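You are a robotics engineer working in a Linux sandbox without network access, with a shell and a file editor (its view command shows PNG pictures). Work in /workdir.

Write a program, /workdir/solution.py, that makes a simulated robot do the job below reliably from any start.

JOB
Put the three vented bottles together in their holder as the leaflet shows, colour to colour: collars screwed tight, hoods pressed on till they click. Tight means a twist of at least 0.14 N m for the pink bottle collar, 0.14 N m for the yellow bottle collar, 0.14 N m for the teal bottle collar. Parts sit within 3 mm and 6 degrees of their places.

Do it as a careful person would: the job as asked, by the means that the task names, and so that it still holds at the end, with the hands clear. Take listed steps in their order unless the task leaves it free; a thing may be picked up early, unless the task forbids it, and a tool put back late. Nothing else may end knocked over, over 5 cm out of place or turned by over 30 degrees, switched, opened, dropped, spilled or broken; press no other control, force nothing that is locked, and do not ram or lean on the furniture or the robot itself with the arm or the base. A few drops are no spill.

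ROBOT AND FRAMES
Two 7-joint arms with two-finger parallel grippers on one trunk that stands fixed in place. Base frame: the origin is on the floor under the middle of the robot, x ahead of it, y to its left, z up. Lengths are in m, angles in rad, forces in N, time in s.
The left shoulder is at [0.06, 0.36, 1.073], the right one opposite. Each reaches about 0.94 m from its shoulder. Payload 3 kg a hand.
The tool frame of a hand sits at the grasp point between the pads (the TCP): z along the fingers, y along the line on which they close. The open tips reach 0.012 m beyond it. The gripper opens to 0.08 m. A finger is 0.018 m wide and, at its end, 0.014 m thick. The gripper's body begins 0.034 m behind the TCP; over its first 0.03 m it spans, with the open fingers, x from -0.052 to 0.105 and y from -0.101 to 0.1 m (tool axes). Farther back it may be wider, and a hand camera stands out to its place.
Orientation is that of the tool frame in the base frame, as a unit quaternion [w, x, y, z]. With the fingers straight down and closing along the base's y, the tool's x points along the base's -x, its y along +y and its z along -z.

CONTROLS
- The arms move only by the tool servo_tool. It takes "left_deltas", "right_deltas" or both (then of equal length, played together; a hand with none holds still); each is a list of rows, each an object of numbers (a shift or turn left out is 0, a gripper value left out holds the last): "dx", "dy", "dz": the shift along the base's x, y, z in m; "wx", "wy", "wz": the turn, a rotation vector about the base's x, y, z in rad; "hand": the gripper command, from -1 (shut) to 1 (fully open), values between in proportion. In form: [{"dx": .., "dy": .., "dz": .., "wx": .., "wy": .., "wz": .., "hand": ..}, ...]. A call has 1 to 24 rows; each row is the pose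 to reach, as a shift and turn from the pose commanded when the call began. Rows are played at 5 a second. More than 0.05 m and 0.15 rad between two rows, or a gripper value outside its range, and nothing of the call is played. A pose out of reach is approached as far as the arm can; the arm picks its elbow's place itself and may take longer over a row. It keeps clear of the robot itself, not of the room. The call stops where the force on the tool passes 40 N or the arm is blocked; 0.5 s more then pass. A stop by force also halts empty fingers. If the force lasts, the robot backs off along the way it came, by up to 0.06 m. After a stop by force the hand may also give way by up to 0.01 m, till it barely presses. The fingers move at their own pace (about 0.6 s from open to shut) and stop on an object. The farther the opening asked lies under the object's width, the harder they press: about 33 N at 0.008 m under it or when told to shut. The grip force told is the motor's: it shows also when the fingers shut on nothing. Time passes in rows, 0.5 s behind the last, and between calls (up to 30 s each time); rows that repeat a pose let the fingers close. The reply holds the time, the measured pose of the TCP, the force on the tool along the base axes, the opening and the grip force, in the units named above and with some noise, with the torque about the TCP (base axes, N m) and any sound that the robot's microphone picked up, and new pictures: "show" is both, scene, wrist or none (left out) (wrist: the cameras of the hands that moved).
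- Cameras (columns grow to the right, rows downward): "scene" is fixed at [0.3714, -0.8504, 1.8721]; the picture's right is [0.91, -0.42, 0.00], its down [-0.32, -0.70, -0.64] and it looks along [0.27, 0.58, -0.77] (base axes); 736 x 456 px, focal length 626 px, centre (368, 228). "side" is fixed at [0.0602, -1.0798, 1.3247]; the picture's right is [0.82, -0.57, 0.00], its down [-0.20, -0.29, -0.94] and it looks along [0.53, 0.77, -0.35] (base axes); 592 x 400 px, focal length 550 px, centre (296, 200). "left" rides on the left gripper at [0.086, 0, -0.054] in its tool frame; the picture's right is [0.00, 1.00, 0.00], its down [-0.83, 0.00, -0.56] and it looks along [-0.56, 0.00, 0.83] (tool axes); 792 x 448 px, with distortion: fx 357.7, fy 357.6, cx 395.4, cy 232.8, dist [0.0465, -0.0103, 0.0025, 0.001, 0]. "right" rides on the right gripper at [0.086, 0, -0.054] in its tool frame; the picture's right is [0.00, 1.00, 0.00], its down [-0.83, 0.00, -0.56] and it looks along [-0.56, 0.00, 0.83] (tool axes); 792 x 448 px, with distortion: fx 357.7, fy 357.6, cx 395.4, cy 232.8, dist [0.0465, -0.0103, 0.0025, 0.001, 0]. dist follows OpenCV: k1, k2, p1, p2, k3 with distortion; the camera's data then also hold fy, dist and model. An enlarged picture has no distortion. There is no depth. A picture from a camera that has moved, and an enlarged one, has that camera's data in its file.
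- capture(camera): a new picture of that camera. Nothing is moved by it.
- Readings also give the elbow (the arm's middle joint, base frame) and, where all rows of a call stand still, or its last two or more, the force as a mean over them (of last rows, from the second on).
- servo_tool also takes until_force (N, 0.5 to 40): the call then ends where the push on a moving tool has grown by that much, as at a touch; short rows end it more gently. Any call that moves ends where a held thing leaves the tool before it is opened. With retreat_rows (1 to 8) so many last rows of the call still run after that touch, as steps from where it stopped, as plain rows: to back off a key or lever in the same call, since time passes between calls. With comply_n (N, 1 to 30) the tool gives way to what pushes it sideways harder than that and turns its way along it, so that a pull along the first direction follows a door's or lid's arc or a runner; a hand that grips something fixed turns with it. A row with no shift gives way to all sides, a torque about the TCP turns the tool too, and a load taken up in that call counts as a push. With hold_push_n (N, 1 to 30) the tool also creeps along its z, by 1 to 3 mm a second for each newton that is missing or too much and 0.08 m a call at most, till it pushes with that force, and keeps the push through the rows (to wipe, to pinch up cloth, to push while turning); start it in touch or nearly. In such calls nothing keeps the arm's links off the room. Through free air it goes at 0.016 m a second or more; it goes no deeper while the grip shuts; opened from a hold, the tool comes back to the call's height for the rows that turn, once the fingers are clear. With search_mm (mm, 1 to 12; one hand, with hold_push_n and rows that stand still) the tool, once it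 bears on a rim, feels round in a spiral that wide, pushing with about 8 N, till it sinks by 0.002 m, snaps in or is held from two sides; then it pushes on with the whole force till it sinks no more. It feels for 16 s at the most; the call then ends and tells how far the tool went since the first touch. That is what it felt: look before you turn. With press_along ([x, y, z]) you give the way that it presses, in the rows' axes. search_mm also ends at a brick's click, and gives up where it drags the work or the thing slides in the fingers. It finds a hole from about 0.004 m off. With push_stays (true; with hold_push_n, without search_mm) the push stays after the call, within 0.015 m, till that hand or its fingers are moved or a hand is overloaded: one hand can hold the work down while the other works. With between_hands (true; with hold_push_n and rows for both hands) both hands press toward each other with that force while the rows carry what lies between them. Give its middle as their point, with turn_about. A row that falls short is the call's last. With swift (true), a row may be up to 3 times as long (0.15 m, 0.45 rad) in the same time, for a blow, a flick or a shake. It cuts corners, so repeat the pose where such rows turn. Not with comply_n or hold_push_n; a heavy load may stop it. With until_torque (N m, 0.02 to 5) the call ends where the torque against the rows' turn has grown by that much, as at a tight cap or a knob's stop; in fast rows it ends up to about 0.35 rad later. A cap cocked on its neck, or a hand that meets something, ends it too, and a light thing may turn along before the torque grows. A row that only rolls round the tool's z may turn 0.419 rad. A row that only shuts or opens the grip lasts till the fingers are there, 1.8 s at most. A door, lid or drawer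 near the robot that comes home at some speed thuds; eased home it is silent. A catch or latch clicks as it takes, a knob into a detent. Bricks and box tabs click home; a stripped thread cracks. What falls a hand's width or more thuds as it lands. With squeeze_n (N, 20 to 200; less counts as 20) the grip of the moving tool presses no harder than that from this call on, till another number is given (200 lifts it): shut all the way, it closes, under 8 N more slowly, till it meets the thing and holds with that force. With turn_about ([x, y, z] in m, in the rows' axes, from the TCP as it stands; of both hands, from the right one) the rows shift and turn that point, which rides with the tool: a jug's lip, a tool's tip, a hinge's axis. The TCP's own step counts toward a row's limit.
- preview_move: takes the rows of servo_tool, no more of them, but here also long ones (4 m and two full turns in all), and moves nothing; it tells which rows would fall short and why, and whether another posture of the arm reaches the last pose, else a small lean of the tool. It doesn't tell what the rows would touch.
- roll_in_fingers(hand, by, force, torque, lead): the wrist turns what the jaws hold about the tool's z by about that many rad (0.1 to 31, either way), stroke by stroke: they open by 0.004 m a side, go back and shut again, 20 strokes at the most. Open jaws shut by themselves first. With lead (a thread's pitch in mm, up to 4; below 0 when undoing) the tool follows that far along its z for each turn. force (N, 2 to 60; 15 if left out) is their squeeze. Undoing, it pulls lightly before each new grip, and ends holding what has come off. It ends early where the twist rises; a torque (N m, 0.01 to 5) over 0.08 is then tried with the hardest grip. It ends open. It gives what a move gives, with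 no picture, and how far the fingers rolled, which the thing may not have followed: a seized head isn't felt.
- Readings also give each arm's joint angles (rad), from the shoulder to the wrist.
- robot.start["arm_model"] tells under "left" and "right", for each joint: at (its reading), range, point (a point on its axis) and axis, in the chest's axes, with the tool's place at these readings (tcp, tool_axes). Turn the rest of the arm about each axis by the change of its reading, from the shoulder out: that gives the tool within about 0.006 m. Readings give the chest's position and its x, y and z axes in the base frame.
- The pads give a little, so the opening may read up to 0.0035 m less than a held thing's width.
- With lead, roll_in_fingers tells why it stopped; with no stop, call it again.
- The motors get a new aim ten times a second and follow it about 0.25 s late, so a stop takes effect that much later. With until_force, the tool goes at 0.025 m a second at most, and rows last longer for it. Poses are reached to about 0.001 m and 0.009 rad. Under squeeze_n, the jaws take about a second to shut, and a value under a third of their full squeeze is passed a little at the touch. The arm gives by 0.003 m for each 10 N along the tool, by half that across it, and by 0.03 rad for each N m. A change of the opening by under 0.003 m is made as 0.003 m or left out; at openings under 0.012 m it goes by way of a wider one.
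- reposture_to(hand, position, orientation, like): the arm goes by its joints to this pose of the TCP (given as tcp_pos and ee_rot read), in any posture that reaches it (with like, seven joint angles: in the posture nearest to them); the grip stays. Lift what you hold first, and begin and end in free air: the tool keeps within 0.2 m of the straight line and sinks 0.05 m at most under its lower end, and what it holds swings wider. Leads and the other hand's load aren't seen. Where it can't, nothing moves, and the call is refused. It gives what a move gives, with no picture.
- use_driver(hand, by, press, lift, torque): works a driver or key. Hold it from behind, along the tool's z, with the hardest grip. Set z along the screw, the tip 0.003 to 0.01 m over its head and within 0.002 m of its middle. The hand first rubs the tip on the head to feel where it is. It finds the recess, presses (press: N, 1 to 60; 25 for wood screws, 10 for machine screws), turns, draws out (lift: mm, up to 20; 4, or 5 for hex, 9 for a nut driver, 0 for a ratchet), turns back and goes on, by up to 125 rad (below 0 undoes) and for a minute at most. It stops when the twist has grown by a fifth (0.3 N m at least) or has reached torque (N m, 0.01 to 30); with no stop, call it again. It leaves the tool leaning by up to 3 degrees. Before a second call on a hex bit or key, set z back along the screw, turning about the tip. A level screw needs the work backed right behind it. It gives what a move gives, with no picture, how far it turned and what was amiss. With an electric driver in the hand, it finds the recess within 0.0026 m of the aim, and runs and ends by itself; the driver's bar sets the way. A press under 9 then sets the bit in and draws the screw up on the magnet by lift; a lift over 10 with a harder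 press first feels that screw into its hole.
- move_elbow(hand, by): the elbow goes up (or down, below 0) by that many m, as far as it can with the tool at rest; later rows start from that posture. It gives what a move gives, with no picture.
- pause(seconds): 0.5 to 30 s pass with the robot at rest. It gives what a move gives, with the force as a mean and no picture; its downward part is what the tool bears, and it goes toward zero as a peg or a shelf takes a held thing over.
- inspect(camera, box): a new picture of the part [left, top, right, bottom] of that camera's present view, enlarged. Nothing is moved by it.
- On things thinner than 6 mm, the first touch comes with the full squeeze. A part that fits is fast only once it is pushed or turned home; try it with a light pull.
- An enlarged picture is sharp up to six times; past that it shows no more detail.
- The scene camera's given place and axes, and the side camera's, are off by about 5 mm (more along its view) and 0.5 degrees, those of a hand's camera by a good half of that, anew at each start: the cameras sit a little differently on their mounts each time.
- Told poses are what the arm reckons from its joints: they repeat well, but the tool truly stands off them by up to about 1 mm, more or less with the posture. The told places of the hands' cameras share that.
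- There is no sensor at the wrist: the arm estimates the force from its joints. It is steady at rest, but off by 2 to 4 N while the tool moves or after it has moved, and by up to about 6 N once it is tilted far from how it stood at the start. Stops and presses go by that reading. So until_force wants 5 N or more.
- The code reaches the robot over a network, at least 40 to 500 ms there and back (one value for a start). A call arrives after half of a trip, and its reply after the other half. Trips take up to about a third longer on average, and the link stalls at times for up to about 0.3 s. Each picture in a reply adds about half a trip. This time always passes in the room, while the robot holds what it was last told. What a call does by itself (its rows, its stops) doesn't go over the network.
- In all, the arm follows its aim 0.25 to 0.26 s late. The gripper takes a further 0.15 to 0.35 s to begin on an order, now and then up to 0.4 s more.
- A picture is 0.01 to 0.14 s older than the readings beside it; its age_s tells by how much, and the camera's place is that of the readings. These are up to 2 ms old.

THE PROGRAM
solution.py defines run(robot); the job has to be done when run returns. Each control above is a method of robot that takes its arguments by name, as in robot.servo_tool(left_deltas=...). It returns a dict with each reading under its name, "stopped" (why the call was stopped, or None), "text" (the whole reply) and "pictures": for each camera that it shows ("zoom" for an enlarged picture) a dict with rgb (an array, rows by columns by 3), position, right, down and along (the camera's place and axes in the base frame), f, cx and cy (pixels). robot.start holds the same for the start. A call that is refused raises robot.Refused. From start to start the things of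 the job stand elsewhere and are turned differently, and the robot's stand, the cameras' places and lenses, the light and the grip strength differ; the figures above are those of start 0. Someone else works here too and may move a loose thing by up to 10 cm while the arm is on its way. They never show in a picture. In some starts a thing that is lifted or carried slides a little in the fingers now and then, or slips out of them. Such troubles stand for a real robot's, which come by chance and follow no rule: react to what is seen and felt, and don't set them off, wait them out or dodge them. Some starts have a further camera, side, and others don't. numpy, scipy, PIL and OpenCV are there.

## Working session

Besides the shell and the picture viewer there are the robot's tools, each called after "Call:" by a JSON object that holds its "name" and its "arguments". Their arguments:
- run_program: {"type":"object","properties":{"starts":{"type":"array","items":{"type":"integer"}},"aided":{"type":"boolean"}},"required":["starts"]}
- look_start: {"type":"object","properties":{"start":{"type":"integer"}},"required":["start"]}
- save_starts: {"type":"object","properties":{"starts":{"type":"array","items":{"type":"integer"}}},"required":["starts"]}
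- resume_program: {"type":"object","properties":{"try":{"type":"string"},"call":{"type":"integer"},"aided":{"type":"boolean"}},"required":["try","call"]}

Start 0 reads:
clock: 0.0
left_tcp_pos: [0.5431, 0.1677, 1.0]
left_ee_rot: [0.001, 0.001, 1.0, 0.001]
left_wrist_force: [0.0, 0.1, 0.0]
left_ft_torque: [0.0, -0.02, -0.01]
left_opening: 0.08
left_grasp_force: 0.1
left_joint angles: [0.278, 0.003, 0.103, 2.258, -0.002, 0.878, 0.38]
left_elbow: [0.138, 0.3288, 1.3891]
right_tcp_pos: [0.4412, -0.2974, 1.0576]
right_ee_rot: [0.0, 0.0, 1.0, -0.001]
right_wrist_force: [0.1, -0.1, -0.3]
right_ft_torque: [0.02, 0.02, -0.01]
right_opening: 0.08
right_grasp_force: 0.1
right_joint angles: [0.08, -0.483, 0.079, 2.594, 0.042, 1.031, 0.127]
right_elbow: [-0.0151, -0.36, 1.391]
chest position: [-0.0001, 0.0, 1.0729]
chest axes: [[1.0, 0.0002, 0.0], [-0.0002, 1.0, 0.0], [0.0, 0.0, 1.0]]
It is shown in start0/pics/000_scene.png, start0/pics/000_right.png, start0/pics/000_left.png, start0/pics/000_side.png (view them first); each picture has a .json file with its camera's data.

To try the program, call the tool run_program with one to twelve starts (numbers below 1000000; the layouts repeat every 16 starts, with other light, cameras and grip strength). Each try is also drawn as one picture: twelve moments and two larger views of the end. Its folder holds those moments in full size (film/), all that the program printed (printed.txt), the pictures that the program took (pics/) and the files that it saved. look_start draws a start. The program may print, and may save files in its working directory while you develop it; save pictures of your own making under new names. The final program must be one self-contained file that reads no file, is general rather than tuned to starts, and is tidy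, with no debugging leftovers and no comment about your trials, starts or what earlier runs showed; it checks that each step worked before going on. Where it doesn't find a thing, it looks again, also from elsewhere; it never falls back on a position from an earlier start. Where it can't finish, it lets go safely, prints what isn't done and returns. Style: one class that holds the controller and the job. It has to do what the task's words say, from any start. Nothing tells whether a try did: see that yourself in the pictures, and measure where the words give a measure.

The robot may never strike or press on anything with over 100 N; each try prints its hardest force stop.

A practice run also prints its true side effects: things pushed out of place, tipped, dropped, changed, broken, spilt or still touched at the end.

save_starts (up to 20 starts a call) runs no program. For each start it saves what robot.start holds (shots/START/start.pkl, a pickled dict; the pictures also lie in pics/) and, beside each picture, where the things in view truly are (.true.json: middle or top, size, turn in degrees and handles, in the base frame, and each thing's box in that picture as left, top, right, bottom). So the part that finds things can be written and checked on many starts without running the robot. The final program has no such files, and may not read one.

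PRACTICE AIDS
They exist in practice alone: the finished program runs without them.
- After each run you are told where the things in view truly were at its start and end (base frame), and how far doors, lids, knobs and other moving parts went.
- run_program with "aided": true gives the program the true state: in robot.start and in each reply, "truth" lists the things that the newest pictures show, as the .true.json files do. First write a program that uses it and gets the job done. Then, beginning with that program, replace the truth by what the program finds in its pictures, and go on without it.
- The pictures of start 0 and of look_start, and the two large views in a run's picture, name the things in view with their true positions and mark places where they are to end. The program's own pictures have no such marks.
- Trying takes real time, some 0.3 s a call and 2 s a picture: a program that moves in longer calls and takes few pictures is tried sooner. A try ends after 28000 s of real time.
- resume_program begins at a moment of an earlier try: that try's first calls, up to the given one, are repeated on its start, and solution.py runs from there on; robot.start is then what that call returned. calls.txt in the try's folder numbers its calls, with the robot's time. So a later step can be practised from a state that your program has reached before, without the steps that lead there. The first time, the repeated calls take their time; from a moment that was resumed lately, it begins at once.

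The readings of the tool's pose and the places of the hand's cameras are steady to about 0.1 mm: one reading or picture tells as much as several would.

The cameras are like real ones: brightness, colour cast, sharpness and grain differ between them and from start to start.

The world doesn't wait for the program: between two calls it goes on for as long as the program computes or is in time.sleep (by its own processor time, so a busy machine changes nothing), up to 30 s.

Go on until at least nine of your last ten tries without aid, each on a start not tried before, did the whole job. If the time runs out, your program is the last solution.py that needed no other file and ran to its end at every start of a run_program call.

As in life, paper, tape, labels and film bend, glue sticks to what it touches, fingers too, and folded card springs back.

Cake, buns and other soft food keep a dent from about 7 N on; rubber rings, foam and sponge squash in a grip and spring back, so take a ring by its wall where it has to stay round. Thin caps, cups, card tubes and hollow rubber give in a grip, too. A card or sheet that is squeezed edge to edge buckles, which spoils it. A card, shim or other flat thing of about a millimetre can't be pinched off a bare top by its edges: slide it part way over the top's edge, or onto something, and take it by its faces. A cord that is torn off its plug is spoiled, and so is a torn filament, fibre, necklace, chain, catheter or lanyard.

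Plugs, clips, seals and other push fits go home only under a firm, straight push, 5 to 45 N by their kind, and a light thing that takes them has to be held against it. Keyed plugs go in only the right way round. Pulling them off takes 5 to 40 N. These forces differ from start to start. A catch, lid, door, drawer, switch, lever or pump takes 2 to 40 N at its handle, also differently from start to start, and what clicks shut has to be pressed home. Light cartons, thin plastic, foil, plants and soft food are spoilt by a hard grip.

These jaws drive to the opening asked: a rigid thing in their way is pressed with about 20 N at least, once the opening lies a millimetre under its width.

```bash
cd /workdir; ls -laR . | head -50; cat start0/pics/*.json; nproc; free -g; python3 -c "import cv2, scipy, numpy; print(cv2.__version__, scipy.__version__, numpy.__version__)"
```

```text
.:
total 16
drwxr-xr-x  4 agent agent 4096 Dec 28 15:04 .
drwxr-xr-x 22 root  root  4096 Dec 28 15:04 ..
drwxr-xr-x  2 agent agent 4096 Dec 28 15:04 pics
drwxr-xr-x  3 agent agent 4096 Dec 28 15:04 start0

./pics:
total 8
drwxr-xr-x 2 agent agent 4096 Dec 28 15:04 .
drwxr-xr-x 4 agent agent 4096 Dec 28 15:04 ..

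./start0:
total 12
drwxr-xr-x 3 agent agent 4096 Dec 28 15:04 .
drwxr-xr-x 4 agent agent 4096 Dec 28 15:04 ..
drwxr-xr-x 2 agent agent 4096 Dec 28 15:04 pics

./start0/pics:
total 1984
drwxr-xr-x 2 agent agent   4096 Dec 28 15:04 .
drwxr-xr-x 3 agent agent   4096 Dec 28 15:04 ..
-rw-r--r-- 1 agent agent    270 Jan  1  1970 000_left.json
-rw-r--r-- 1 agent agent 544906 Jan  1  1970 000_left.png
-rw-r--r-- 1 agent agent    273 Jan  1  1970 000_right.json
-rw-r--r-- 1 agent agent 492008 Jan  1  1970 000_right.png
-rw-r--r-- 1 agent agent    198 Jan  1  1970 000_scene.json
-rw-r--r-- 1 agent agent 593448 Jan  1  1970 000_scene.png
-rw-r--r-- 1 agent agent    198 Jan  1  1970 000_side.json
-rw-r--r-- 1 agent agent 366169 Jan  1  1970 000_side.png
{"position": [0.4577, 0.1674, 1.054], "right": [0.0027, 1.0, 0.0029], "down": [0.8261, -0.0039, 0.5636], "along": [0.5636, 0.001, -0.8261], "f": 357.7, "cx": 395.4, "cy": 232.8, "fy": 357.6, "dist": [0.0465, -0.0103, 0.0025, 0.001, 0], "model": "radial", "age_s": 0.041}{"position": [0.3537, -0.2974, 1.1108], "right": [0.0007, 1.0, 0.0012], "down": [0.8267, -0.0013, 0.5627], "along": [0.5627, 0.0006, -0.8267], "f": 357.7, "cx": 395.4, "cy": 232.8, "fy": 357.6, "dist": [0.0465, -0.0103, 0.0025, 0.001, 0], "model": "radial", "age_s": 0.042}{"position": [0.3714, -0.8504, 1.8721], "right": [0.909, -0.4169, 0.0], "down": [-0.3211, -0.7001, -0.6378], "along": [0.2659, 0.5797, -0.7702], "f": 626.4, "cx": 368.0, "cy": 228.0, "age_s": 0.039}{"position": [0.0602, -1.0798, 1.3247], "right": [0.8246, -0.5657, 0.0], "down": [-0.196, -0.2856, -0.9381], "along": [0.5307, 0.7735, -0.3464], "f": 549.5, "cx": 296.0, "cy": 200.0, "age_s": 0.022}2
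               total        used        free      shared  buff/cache   available
Mem:               3           0           3           0           0           3
Swap:              0           0           0
4.12.0 1.16.1 2.3.5
```

View /workdir/start0/pics/000_scene.png

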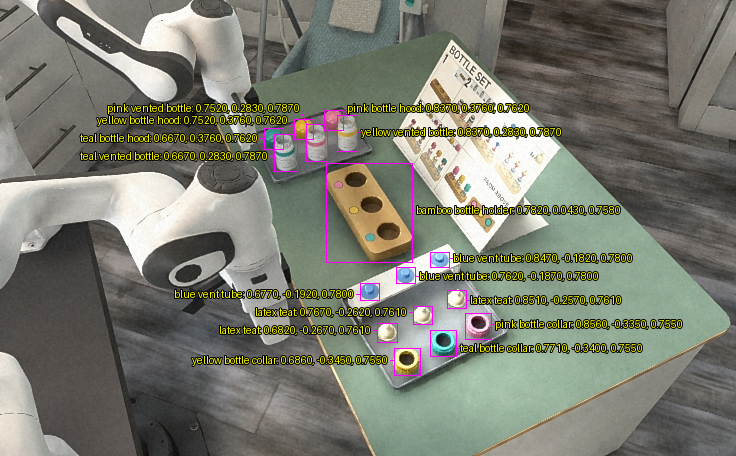

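View /workdir/start0/pics/000_right.png

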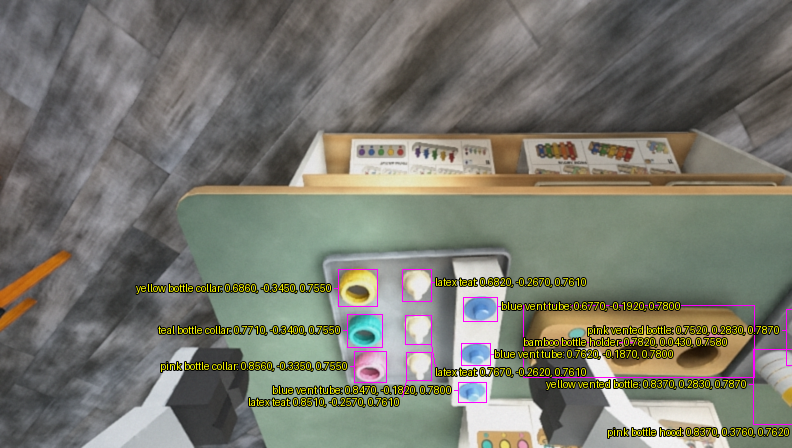

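View /workdir/start0/pics/000_left.png

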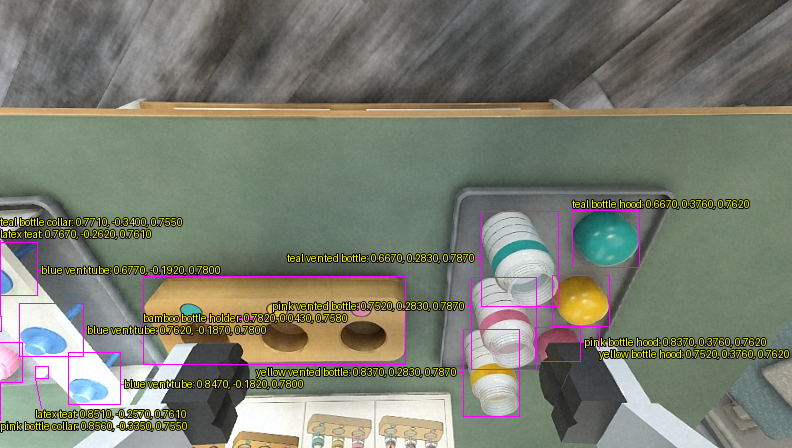

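View /workdir/start0/pics/000_side.png

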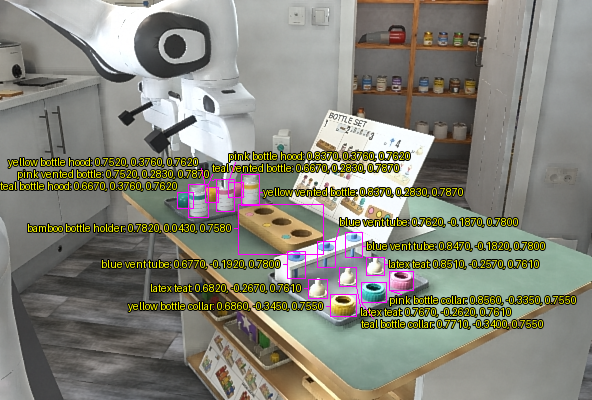

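Call:
{"name": "save_starts", "arguments": {"starts": [0,1,2,3,4,5,6,7,8,9,10,11,12,13,14,15]}}

```text
shots/0: start.pkl, pics/000_scene.true.json, pics/000_right.true.json, pics/000_left.true.json, pics/000_side.true.json
shots/1: start.pkl, pics/000_scene.true.json, pics/000_right.true.json, pics/000_left.true.json, pics/000_side.true.json
shots/2: start.pkl, pics/000_scene.true.json, pics/000_right.true.json, pics/000_left.true.json, pics/000_side.true.json
shots/3: start.pkl, pics/000_scene.true.json, pics/000_right.true.json, pics/000_left.true.json, pics/000_side.true.json
shots/4: start.pkl, pics/000_scene.true.json, pics/000_right.true.json, pics/000_left.true.json, pics/000_side.true.json
shots/5: start.pkl, pics/000_scene.true.json, pics/000_right.true.json, pics/000_left.true.json, pics/000_side.true.json
shots/6: start.pkl, pics/000_scene.true.json, pics/000_right.true.json, pics/000_left.true.json, pics/000_side.true.json
shots/7: start.pkl, pics/000_scene.true.json, pics/000_right.true.json, pics/000_left.true.json, pics/000_side.true.json
shots/8: start.pkl, pics/000_scene.true.json, pics/000_right.true.json, pics/000_left.true.json, pics/000_side.true.json
shots/9: start.pkl, pics/000_scene.true.json, pics/000_right.true.json, pics/000_left.true.json, pics/000_side.true.json
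shots/10: start.pkl, pics/000_scene.true.json, pics/000_right.true.json, pics/000_left.true.json, pics/000_side.true.json
shots/11: start.pkl, pics/000_scene.true.json, pics/000_right.true.json, pics/000_left.true.json, pics/000_side.true.json
shots/12: start.pkl, pics/000_scene.true.json, pics/000_right.true.json, pics/000_left.true.json, pics/000_side.true.json
shots/13: start.pkl, pics/000_scene.true.json, pics/000_right.true.json, pics/000_left.true.json, pics/000_side.true.json
shots/14: start.pkl, pics/000_scene.true.json, pics/000_right.true.json, pics/000_left.true.json, pics/000_side.true.json
shots/15: start.pkl, pics/000_scene.true.json, pics/000_right.true.json, pics/000_left.true.json, pics/000_side.true.json
```

```bash
cd /workdir; ls -R shots | head -40; cat shots/0/pics/*scene.true.json
```

```text
shots:
0
1
10
11
12
13
14
15
2
3
4
5
6
7
8
9

shots/0:
pics
start.pkl

shots/0/pics:
000_left.json
000_left.png
000_left.true.json
000_right.json
000_right.png
000_right.true.json
000_scene.json
000_scene.png
000_scene.true.json
000_side.json
000_side.png
000_side.true.json

shots/1:
pics
start.pkl

{"time_s": 0.0, "things": [{"name": "bamboo bottle holder", "centre": [0.782, 0.043, 0.758], "size": [0.275, 0.105, 0.036], "yaw": -90.0, "tilt": 0, "foot_top_z": [0.74, 0.776], "box": [326, 163, 412, 262]}, {"name": "pink vented bottle", "centre": [0.752, 0.283, 0.787], "size": [0.051, 0.05, 0.086], "yaw": -90.0, "tilt": 0, "foot_top_z": [0.744, 0.83], "box": [306, 124, 327, 161]}, {"name": "blue vent tube", "centre": [0.677, -0.192, 0.78], "size": [0.038, 0.038, 0.061], "yaw": -87.0, "tilt": 0, "foot_top_z": [0.75, 0.811], "box": [360, 283, 379, 300]}, {"name": "latex teat", "centre": [0.682, -0.267, 0.761], "size": [0.039, 0.039, 0.034], "yaw": -87.0, "tilt":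 0, "foot_top_z": [0.744, 0.778], "box": [377, 323, 397, 342]}, {"name": "yellow vented bottle", "centre": [0.837, 0.283, 0.787], "size": [0.051, 0.05, 0.086], "yaw": -90.0, "tilt": 0, "foot_top_z": [0.744, 0.83], "box": [337, 115, 357, 151]}, {"name": "blue vent tube", "centre": [0.762, -0.187, 0.78], "size": [0.038, 0.038, 0.061], "yaw": -87.0, "tilt": 0, "foot_top_z": [0.75, 0.811], "box": [396, 267, 415, 283]}, {"name": "latex teat", "centre": [0.767, -0.262, 0.761], "size": [0.039, 0.039, 0.034], "yaw": -87.0, "tilt": 0, "foot_top_z": [0.744, 0.778], "box": [413, 306, 432, 324]}, {"name": "teal vented bottle", "centre": [0.667, 0.283, 0.787], "size": [0.051, 0.05, 0.086], "yaw": -90.0, "tilt": 0, "foot_top_z": [0.744, 0.83], "box": [274, 134, 297, 171]}, {"name": "blue vent tube", "centre": [0.847, -0.182, 0.78], "size": [0.038, 0.038, 0.061], "yaw": -87.0, "tilt": 0, "foot_top_z": [0.75, 0.811], "box": [430, 252, 449, 267]}, {"name": "latex teat", "centre": [0.851, -0.257, 0.761], "size": [0.039, 0.039, 0.034], "yaw": -87.0, "tilt": 0, "foot_top_z": [0.744, 0.778], "box": [447, 290, 466, 308]}, {"name": "pink bottle collar", "centre": [0.856, -0.335, 0.755], "size": [0.051, 0.05, 0.022], "yaw": -132.0, "tilt": 0, "foot_top_z": [0.744, 0.765], "box": [465, 313, 491, 339]}, {"name": "pink bottle hood", "centre": [0.837, 0.376, 0.762], "size": [0.05, 0.049, 0.036], "yaw": -135.0, "tilt": 0, "foot_top_z": [0.744, 0.78], "box": [324, 110, 343, 130]}, {"name": "yellow bottle collar", "centre": [0.686, -0.345, 0.755], "size": [0.051, 0.05, 0.022], "yaw": -132.0, "tilt": 0, "foot_top_z": [0.744, 0.765], "box": [394, 348, 420, 375]}, {"name": "yellow bottle hood", "centre": [0.752, 0.376, 0.762], "size": [0.05, 0.049, 0.036], "yaw": -135.0, "tilt": 0, "foot_top_z": [0.744,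 0.78], "box": [294, 119, 313, 139]}, {"name": "teal bottle collar", "centre": [0.771, -0.34, 0.755], "size": [0.051, 0.05, 0.022], "yaw": -132.0, "tilt": 0, "foot_top_z": [0.744, 0.765], "box": [430, 330, 456, 356]}, {"name": "teal bottle hood", "centre": [0.667, 0.376, 0.762], "size": [0.05, 0.049, 0.036], "yaw": -135.0, "tilt": 0, "foot_top_z": [0.744, 0.78], "box": [264, 128, 283, 149]}]}
```

```bash
cd /workdir; cat > /tmp/l.py <<'E'
import json,pickle,glob,numpy as np
for s in range(16):
    d=pickle.load(open(f'shots/{s}/start.pkl','rb'))
    print('==',s,list(d['pictures']),d['left_tcp_pos'],d['right_tcp_pos'],d['chest position'],d['pictures']['scene']['position'],d['pictures']['scene']['f'])
    T={}
    for f in glob.glob(f'shots/{s}/pics/*.true.json'):
        for t in json.load(open(f))['things']: T[(t['name'],tuple(t['centre']))]=t
    for k in sorted(T):
        t=T[k]
        if s<3 or 'holder' in t['name'] or 'pink' in t['name']: print('  ',t['name'],t['centre'],t['size'],t['yaw'],t['foot_top_z'])
    print(len(T))
d=pickle.load(open(f'shots/0/start.pkl','rb'))
print(d.keys()); print(d['arm_model']); print(d['text']); print({k:v for k,v in d['pictures']['left'].items() if k!='rgb'})
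E
python3 /tmp/l.py
python3 -c "
import cv2,numpy as np
ims=[cv2.imread(f'shots/{s}/pics/000_scene.png') for s in range(16)]
print([i.shape for i in ims])
ims=[cv2.resize(i,(736,456)) for i in ims]
for k in range(2):
  cv2.imwrite(f'/tmp/m{k}.png',np.vstack([np.hstack(ims[k*8+r*2:k*8+r*2+2]) for r in range(4)]))
"
```

```text
== 0 ['scene', 'right', 'left', 'side'] [0.5431, 0.1677, 1.0] [0.4412, -0.2974, 1.0576] [-0.0001, 0.0, 1.0729] [ 0.3714 -0.8504  1.8721] 626.4
   bamboo bottle holder [0.782, 0.043, 0.758] [0.275, 0.105, 0.036] -90.0 [0.74, 0.776]
   blue vent tube [0.677, -0.192, 0.78] [0.038, 0.038, 0.061] -87.0 [0.75, 0.811]
   blue vent tube [0.762, -0.187, 0.78] [0.038, 0.038, 0.061] -87.0 [0.75, 0.811]
   blue vent tube [0.847, -0.182, 0.78] [0.038, 0.038, 0.061] -87.0 [0.75, 0.811]
   latex teat [0.682, -0.267, 0.761] [0.039, 0.039, 0.034] -87.0 [0.744, 0.778]
   latex teat [0.767, -0.262, 0.761] [0.039, 0.039, 0.034] -87.0 [0.744, 0.778]
   latex teat [0.851, -0.257, 0.761] [0.039, 0.039, 0.034] -87.0 [0.744, 0.778]
   pink bottle collar [0.856, -0.335, 0.755] [0.051, 0.05, 0.022] -132.0 [0.744, 0.765]
   pink bottle hood [0.837, 0.376, 0.762] [0.05, 0.049, 0.036] -135.0 [0.744, 0.78]
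   pink vented bottle [0.752, 0.283, 0.787] [0.051, 0.05, 0.086] -90.0 [0.744, 0.83]
   teal bottle collar [0.771, -0.34, 0.755] [0.051, 0.05, 0.022] -132.0 [0.744, 0.765]
   teal bottle hood [0.667, 0.376, 0.762] [0.05, 0.049, 0.036] -135.0 [0.744, 0.78]
   teal vented bottle [0.667, 0.283, 0.787] [0.051, 0.05, 0.086] -90.0 [0.744, 0.83]
   yellow bottle collar [0.686, -0.345, 0.755] [0.051, 0.05, 0.022] -132.0 [0.744, 0.765]
   yellow bottle hood [0.752, 0.376, 0.762] [0.05, 0.049, 0.036] -135.0 [0.744, 0.78]
   yellow vented bottle [0.837, 0.283, 0.787] [0.051, 0.05, 0.086] -90.0 [0.744, 0.83]
16
== 1 ['scene', 'right', 'left', 'side'] [0.5974, 0.2467, 1.0735] [0.5255, -0.2407, 1.091] [-0.0, 0.0, 1.073] [0.3052 0.734  1.4279] 519.8
   bamboo bottle holder [0.782, 0.113, 0.758] [0.275, 0.105, 0.036] -90.0 [0.74, 0.776]
   blue vent tube [0.667, -0.112, 0.78] [0.038, 0.038, 0.061] -90.0 [0.75, 0.811]
   blue vent tube [0.752, -0.112, 0.78] [0.038, 0.038, 0.061] -90.0 [0.75, 0.811]
   blue vent tube [0.837, -0.112, 0.78] [0.038, 0.038, 0.061] -90.0 [0.75, 0.811]
   latex teat [0.667, -0.187, 0.761] [0.039, 0.039, 0.034] -90.0 [0.744, 0.778]
   latex teat [0.752, -0.187, 0.761] [0.039, 0.039, 0.034] -90.0 [0.744, 0.778]
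   latex teat [0.837, -0.187, 0.761] [0.039, 0.039, 0.034] -90.0 [0.744, 0.778]
   pink bottle collar [0.837, -0.265, 0.755] [0.051, 0.05, 0.022] -135.0 [0.744, 0.765]
   pink bottle hood [0.837, 0.446, 0.762] [0.05, 0.049, 0.036] -135.0 [0.744, 0.78]
   pink vented bottle [0.752, 0.353, 0.787] [0.051, 0.05, 0.086] -90.0 [0.744, 0.83]
   teal bottle collar [0.752, -0.265, 0.755] [0.051, 0.05, 0.022] -135.0 [0.744, 0.765]
   teal bottle hood [0.667, 0.446, 0.762] [0.05, 0.049, 0.036] -135.0 [0.744, 0.78]
   teal vented bottle [0.667, 0.353, 0.787] [0.051, 0.05, 0.086] -90.0 [0.744, 0.83]
   yellow bottle collar [0.667, -0.265, 0.755] [0.051, 0.05, 0.022] -135.0 [0.744, 0.765]
   yellow bottle hood [0.752, 0.446, 0.762] [0.05, 0.049, 0.036] -135.0 [0.744, 0.78]
   yellow vented bottle [0.837, 0.353, 0.787] [0.051, 0.05, 0.086] -90.0 [0.744, 0.83]
16
== 2 ['scene', 'right', 'left', 'side'] [0.6689, 0.1588, 1.0514] [0.5852, -0.2669, 1.0268] [-0.0, 0.0, 1.073] [ 1.0316 -0.3874  1.697 ] 562.8
   bamboo bottle holder [0.746, 0.085, 0.758] [0.275, 0.105, 0.036] -94.0 [0.74, 0.776]
   blue vent tube [0.631, -0.148, 0.78] [0.038, 0.038, 0.061] -90.0 [0.75, 0.811]
   blue vent tube [0.716, -0.148, 0.78] [0.038, 0.038, 0.061] -90.0 [0.75, 0.811]
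   blue vent tube [0.801, -0.148, 0.78] [0.038, 0.038, 0.061] -90.0 [0.75, 0.811]
   latex teat [0.631, -0.223, 0.761] [0.039, 0.039, 0.034] -90.0 [0.744, 0.778]
   latex teat [0.716, -0.223, 0.761] [0.039, 0.039, 0.034] -90.0 [0.744, 0.778]
   latex teat [0.801, -0.223, 0.761] [0.039, 0.039, 0.034] -90.0 [0.744, 0.778]
   pink bottle collar [0.801, -0.301, 0.755] [0.051, 0.05, 0.022] -135.0 [0.744, 0.765]
   pink bottle hood [0.801, 0.411, 0.762] [0.05, 0.049, 0.036] -135.0 [0.744, 0.78]
   pink vented bottle [0.716, 0.318, 0.787] [0.051, 0.05, 0.086] -90.0 [0.744, 0.83]
   teal bottle collar [0.716, -0.301, 0.755] [0.051, 0.05, 0.022] -135.0 [0.744, 0.765]
   teal bottle hood [0.631, 0.411, 0.762] [0.05, 0.049, 0.036] -135.0 [0.744, 0.78]
   teal vented bottle [0.631, 0.318, 0.787] [0.051, 0.05, 0.086] -90.0 [0.744, 0.83]
   yellow bottle collar [0.631, -0.301, 0.755] [0.051, 0.05, 0.022] -135.0 [0.744, 0.765]
   yellow bottle hood [0.716, 0.411, 0.762] [0.05, 0.049, 0.036] -135.0 [0.744, 0.78]
   yellow vented bottle [0.801, 0.318, 0.787] [0.051, 0.05, 0.086] -90.0 [0.744, 0.83]
16
== 3 ['scene', 'right', 'left', 'side'] [0.524, 0.2382, 1.0791] [0.5533, -0.2472, 1.0337] [0.0, -0.0001, 1.0729] [ 1.2009 -0.3859  1.5339] 557.6
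   bamboo bottle holder [0.711, 0.113, 0.758] [0.275, 0.105, 0.036] -90.0 [0.74, 0.776]
   pink bottle collar [0.766, -0.265, 0.755] [0.051, 0.05, 0.022] -135.0 [0.744, 0.765]
   pink bottle hood [0.766, 0.446, 0.762] [0.05, 0.049, 0.036] -135.0 [0.744, 0.78]
   pink vented bottle [0.681, 0.353, 0.787] [0.051, 0.05, 0.086] -90.0 [0.744, 0.83]
16
== 4 ['scene', 'right', 'left', 'side'] [0.5385, 0.1853, 1.0164] [0.6155, -0.2922, 1.0963] [-0.0, -0.0001, 1.0731] [1.2848 0.2823 1.6216] 565.5
   bamboo bottle holder [0.782, 0.113, 0.758] [0.275, 0.105, 0.036] -90.0 [0.74, 0.776]
   pink bottle collar [0.837, -0.265, 0.755] [0.051, 0.05, 0.022] -135.0 [0.744, 0.765]
   pink bottle hood [0.837, 0.446, 0.762] [0.05, 0.049, 0.036] -135.0 [0.744, 0.78]
   pink vented bottle [0.752, 0.353, 0.787] [0.051, 0.05, 0.086] -90.0 [0.744, 0.83]
16
== 5 ['scene', 'right', 'left', 'side'] [0.6295, 0.169, 1.0814] [0.5725, -0.4004, 1.0163] [-0.0001, -0.0001, 1.0729] [0.1917 0.6428 1.5095] 504.6
   bamboo bottle holder [0.57, 0.043, 0.758] [0.275, 0.105, 0.036] -90.0 [0.74, 0.776]
   pink bottle collar [0.625, -0.336, 0.755] [0.051, 0.05, 0.022] -135.0 [0.744, 0.765]
   pink bottle hood [0.624, 0.376, 0.762] [0.05, 0.049, 0.036] -135.0 [0.744, 0.78]
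   pink vented bottle [0.539, 0.282, 0.787] [0.051, 0.05, 0.086] -90.0 [0.744, 0.83]
16
== 6 ['scene', 'right', 'left', 'side'] [0.6544, 0.1887, 1.0663] [0.5481, -0.366, 1.0334] [0.0001, 0.0, 1.0732] [ 1.1305 -0.3162  1.6525] 605.4
   bamboo bottle holder [0.677, 0.007, 0.758] [0.275, 0.105, 0.036] -90.0 [0.74, 0.776]
   pink bottle collar [0.731, -0.371, 0.755] [0.051, 0.05, 0.022] -135.0 [0.744, 0.765]
   pink bottle hood [0.731, 0.34, 0.762] [0.05, 0.049, 0.036] -135.0 [0.744, 0.78]
   pink vented bottle [0.646, 0.247, 0.787] [0.051, 0.05, 0.086] -90.0 [0.744, 0.83]
16
== 7 ['scene', 'right', 'left', 'side'] [0.6037, 0.1269, 1.0429] [0.5524, -0.2989, 1.0983] [-0.0001, -0.0001, 1.0729] [0.3844 0.7446 1.4233] 484.3
   bamboo bottle holder [0.641, 0.043, 0.758] [0.275, 0.105, 0.036] -90.0 [0.74, 0.776]
   pink bottle collar [0.695, -0.336, 0.755] [0.051, 0.05, 0.022] -135.0 [0.744, 0.765]
   pink bottle hood [0.695, 0.376, 0.762] [0.05, 0.049, 0.036] -135.0 [0.744, 0.78]
   pink vented bottle [0.61, 0.283, 0.787] [0.051, 0.05, 0.086] -90.0 [0.744, 0.83]
16
== 8 ['scene', 'right', 'left', 'side'] [0.617, 0.2904, 1.0224] [0.5141, -0.2157, 1.0296] [-0.0, -0.0001, 1.0729] [1.1881 0.4627 1.6001] 517.8
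   bamboo bottle holder [0.747, 0.144, 0.758] [0.275, 0.105, 0.036] -88.0 [0.74, 0.776]
   pink bottle collar [0.801, -0.23, 0.755] [0.051, 0.05, 0.022] -135.0 [0.744, 0.765]
   pink bottle hood [0.801, 0.481, 0.762] [0.05, 0.049, 0.036] -135.0 [0.744, 0.78]
   pink vented bottle [0.716, 0.388, 0.787] [0.051, 0.05, 0.086] -90.0 [0.744, 0.83]
16
== 9 ['scene', 'right', 'left', 'side'] [0.6386, 0.2298, 0.9905] [0.5037, -0.2716, 1.0263] [0.0, 0.0001, 1.073] [0.9818 0.4287 1.6236] 454.2
   bamboo bottle holder [0.641, 0.043, 0.758] [0.275, 0.105, 0.036] -90.0 [0.74, 0.776]
   pink bottle collar [0.695, -0.336, 0.755] [0.051, 0.05, 0.022] -135.0 [0.744, 0.765]
   pink bottle hood [0.695, 0.376, 0.762] [0.05, 0.049, 0.036] -135.0 [0.744, 0.78]
   pink vented bottle [0.61, 0.283, 0.787] [0.051, 0.05, 0.086] -90.0 [0.744, 0.83]
16
== 10 ['scene', 'right', 'left', 'side'] [0.6366, 0.1596, 1.059] [0.5017, -0.3475, 0.9895] [0.0, 0.0, 1.0732] [ 0.4189 -0.6129  1.6521] 537.1
   bamboo bottle holder [0.782, -0.028, 0.758] [0.275, 0.105, 0.036] -90.0 [0.74, 0.776]
   pink bottle collar [0.837, -0.407, 0.755] [0.051, 0.05, 0.022] -135.0 [0.744, 0.765]
   pink bottle hood [0.844, 0.298, 0.762] [0.05, 0.049, 0.036] -138.0 [0.744, 0.78]
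   pink vented bottle [0.755, 0.209, 0.787] [0.051, 0.05, 0.086] -93.0 [0.744, 0.83]
16
== 11 ['scene', 'right', 'left', 'side'] [0.5132, 0.1674, 0.9903] [0.5001, -0.2129, 1.0876] [-0.0, 0.0001, 1.0729] [-0.2342  1.1784  1.8829] 626.4
   bamboo bottle holder [0.641, 0.113, 0.758] [0.275, 0.105, 0.036] -90.0 [0.74, 0.776]
   pink bottle collar [0.695, -0.265, 0.755] [0.051, 0.05, 0.022] -135.0 [0.744, 0.765]
   pink bottle hood [0.695, 0.446, 0.762] [0.05, 0.049, 0.036] -135.0 [0.744, 0.78]
   pink vented bottle [0.61, 0.353, 0.787] [0.051, 0.05, 0.086] -90.0 [0.744, 0.83]
16
== 12 ['scene', 'right', 'left', 'side'] [0.6021, 0.1497, 1.054] [0.5454, -0.3068, 1.0157] [0.0001, -0.0001, 1.0731] [0.1147 0.5967 1.3832] 559.2
   bamboo bottle holder [0.711, 0.042, 0.758] [0.275, 0.105, 0.036] -90.0 [0.74, 0.776]
   pink bottle collar [0.766, -0.336, 0.755] [0.051, 0.05, 0.022] -135.0 [0.744, 0.765]
   pink bottle hood [0.766, 0.375, 0.762] [0.05, 0.049, 0.036] -135.0 [0.744, 0.78]
   pink vented bottle [0.681, 0.282, 0.787] [0.051, 0.05, 0.086] -90.0 [0.744, 0.83]
16
== 13 ['scene', 'right', 'left', 'side'] [0.6002, 0.1423, 0.9912] [0.5599, -0.3107, 0.9995] [0.0001, 0.0001, 1.0729] [-0.2058  1.1956  1.7536] 626.4
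   bamboo bottle holder [0.747, 0.078, 0.758] [0.275, 0.105, 0.036] -90.0 [0.74, 0.776]
   pink bottle collar [0.801, -0.301, 0.755] [0.051, 0.05, 0.022] -135.0 [0.744, 0.765]
   pink bottle hood [0.801, 0.411, 0.762] [0.05, 0.049, 0.036] -135.0 [0.744, 0.78]
   pink vented bottle [0.716, 0.318, 0.787] [0.051, 0.05, 0.086] -90.0 [0.744, 0.83]
16
== 14 ['scene', 'right', 'left', 'side'] [0.612, 0.1112, 0.9898] [0.5145, -0.3837, 1.0161] [-0.0002, -0.0001, 1.0731] [ 0.4778 -0.6466  1.6474] 576.8
   bamboo bottle holder [0.747, 0.007, 0.758] [0.275, 0.105, 0.036] -90.0 [0.74, 0.776]
   pink bottle collar [0.801, -0.371, 0.755] [0.051, 0.05, 0.022] -135.0 [0.744, 0.765]
   pink bottle hood [0.801, 0.34, 0.762] [0.05, 0.049, 0.036] -135.0 [0.744, 0.78]
   pink vented bottle [0.716, 0.247, 0.787] [0.051, 0.05, 0.086] -90.0 [0.744, 0.83]
16
== 15 ['scene', 'right', 'left', 'side'] [0.5017, 0.1243, 1.0453] [0.459, -0.3195, 1.067] [-0.0001, 0.0001, 1.073] [ 1.1172 -0.0382  1.6819] 626.4
   bamboo bottle holder [0.641, 0.043, 0.758] [0.275, 0.105, 0.036] -90.0 [0.74, 0.776]
   pink bottle collar [0.695, -0.336, 0.755] [0.051, 0.05, 0.022] -135.0 [0.744, 0.765]
   pink bottle hood [0.695, 0.376, 0.762] [0.05, 0.049, 0.036] -135.0 [0.744, 0.78]
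   pink vented bottle [0.61, 0.283, 0.787] [0.051, 0.05, 0.086] -90.0 [0.744, 0.83]
16
dict_keys(['stopped', 'text', 'clock', 'left_tcp_pos', 'left_ee_rot', 'left_wrist_force', 'left_ft_torque', 'left_opening', 'left_grasp_force', 'left_joint angles', 'left_elbow', 'right_tcp_pos', 'right_ee_rot', 'right_wrist_force', 'right_ft_torque', 'right_opening', 'right_grasp_force', 'right_joint angles', 'right_elbow', 'chest position', 'chest axes', 'pictures', 'arm_model'])
{'left': {'at': [0.27751, 0.00419, 0.1021, 2.25933, -0.00262, 0.87773, 0.37978], 'range': [[-2.86234, 2.86234], [-1.72788, 1.72788], [-2.86234, 2.86234], [0.10472, 3.03687], [-2.86234, 2.86234], [-0.57596, 3.12414], [-3.64774, 2.07694]], 'point': [[0.06, 0.36, 0.0], [0.06, 0.36, 0.0], [0.0613, 0.3596, 0.316], [0.1379, 0.3291, 0.3157], [0.4613, 0.2, 0.1339], [0.4613, 0.2, 0.1339], [0.543, 0.1673, 0.0269]], 'axis': [[0.0, 0.0, -1.0], [0.274, 0.9617, 0.0], [-0.004, 0.0011, -1.0], [0.3706, 0.9288, -0.0004], [-0.7146, 0.2854, 0.6386], [0.3721, 0.9282, 0.0016], [-0.001, -0.0013, 1.0]], 'slides': [False, False, False, False, False, False, False], 'tcp': [0.5431, 0.1675, -0.0731], 'tool_axes': [[-1.0, 0.0015, -0.001], [0.0015, 1.0, 0.0013], [0.001, 0.0013, -1.0]]}, 'right': {'at': [0.08046, -0.48415, 0.07819, 2.59304, 0.04119, 1.03166, 0.12793], 'range': [[-2.86234, 2.86234], [-1.72788, 1.72788], [-2.86234, 2.86234], [0.10472, 3.03687], [-2.86234, 2.86234], [-0.57596, 3.12414], [-3.64774, 2.07694]], 'point': [[0.06, -0.36, 0.0], [0.06, -0.36, 0.0], [-0.0866, -0.3718, 0.2797], [-0.0146, -0.3596, 0.318], [0.3538, -0.3087, 0.1916], [0.3538, -0.3087, 0.1916], [0.4411, -0.2975, 0.0846]], 'axis': [[0.0, 0.0, 1.0], [-0.0804, 0.9968, 0.0], [-0.464, -0.0374, 0.885], [-0.149, 0.9882, -0.0363], [0.8513, 0.1095, -0.5132], [-0.1281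, 0.9918, -0.001], [0.0003, -0.0009, -1.0]], 'slides': [False, False, False, False, False, False, False], 'tcp': [0.4411, -0.2976, -0.0154], 'tool_axes': [[-1.0, -0.0005, -0.0003], [-0.0005, 1.0, -0.0009], [0.0003, -0.0009, -1.0]]}}
clock: 0.0
left_tcp_pos: [0.5431, 0.1677, 1.0]
left_ee_rot: [0.001, 0.001, 1.0, 0.001]
left_wrist_force: [0.0, 0.1, 0.0]
left_ft_torque: [0.0, -0.02, -0.01]
left_opening: 0.08
left_grasp_force: 0.1
left_joint angles: [0.278, 0.003, 0.103, 2.258, -0.002, 0.878, 0.38]
left_elbow: [0.138, 0.3288, 1.3891]
right_tcp_pos: [0.4412, -0.2974, 1.0576]
right_ee_rot: [0.0, 0.0, 1.0, -0.001]
right_wrist_force: [0.1, -0.1, -0.3]
right_ft_torque: [0.02, 0.02, -0.01]
right_opening: 0.08
right_grasp_force: 0.1
right_joint angles: [0.08, -0.483, 0.079, 2.594, 0.042, 1.031, 0.127]
right_elbow: [-0.0151, -0.36, 1.391]
chest position: [-0.0001, 0.0, 1.0729]
chest axes: [[1.0, 0.0002, 0.0], [-0.0002, 1.0, 0.0], [0.0, 0.0, 1.0]]
{'position': array([0.4577, 0.1674, 1.054 ]), 'right': array([0.0027, 1.    , 0.0029]), 'down': array([ 0.8261, -0.0039,  0.5636]), 'along': array([ 0.5636,  0.001 , -0.8261]), 'f': 357.7, 'cx': 395.4, 'cy': 232.8, 'fy': 357.6, 'dist': array([ 0.0465, -0.0103,  0.0025,  0.001 ,  0.    ]), 'model': 'radial', 'age_s': 0.041}
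[(456, 736, 3), (456, 736, 3), (456, 736, 3), (456, 736, 3), (456, 736, 3), (456, 736, 3), (456, 736, 3), (456, 736, 3), (456, 736, 3), (456, 736, 3), (456, 736, 3), (456, 736, 3), (456, 736, 3), (456, 736, 3), (456, 736, 3), (456, 736, 3)]
```

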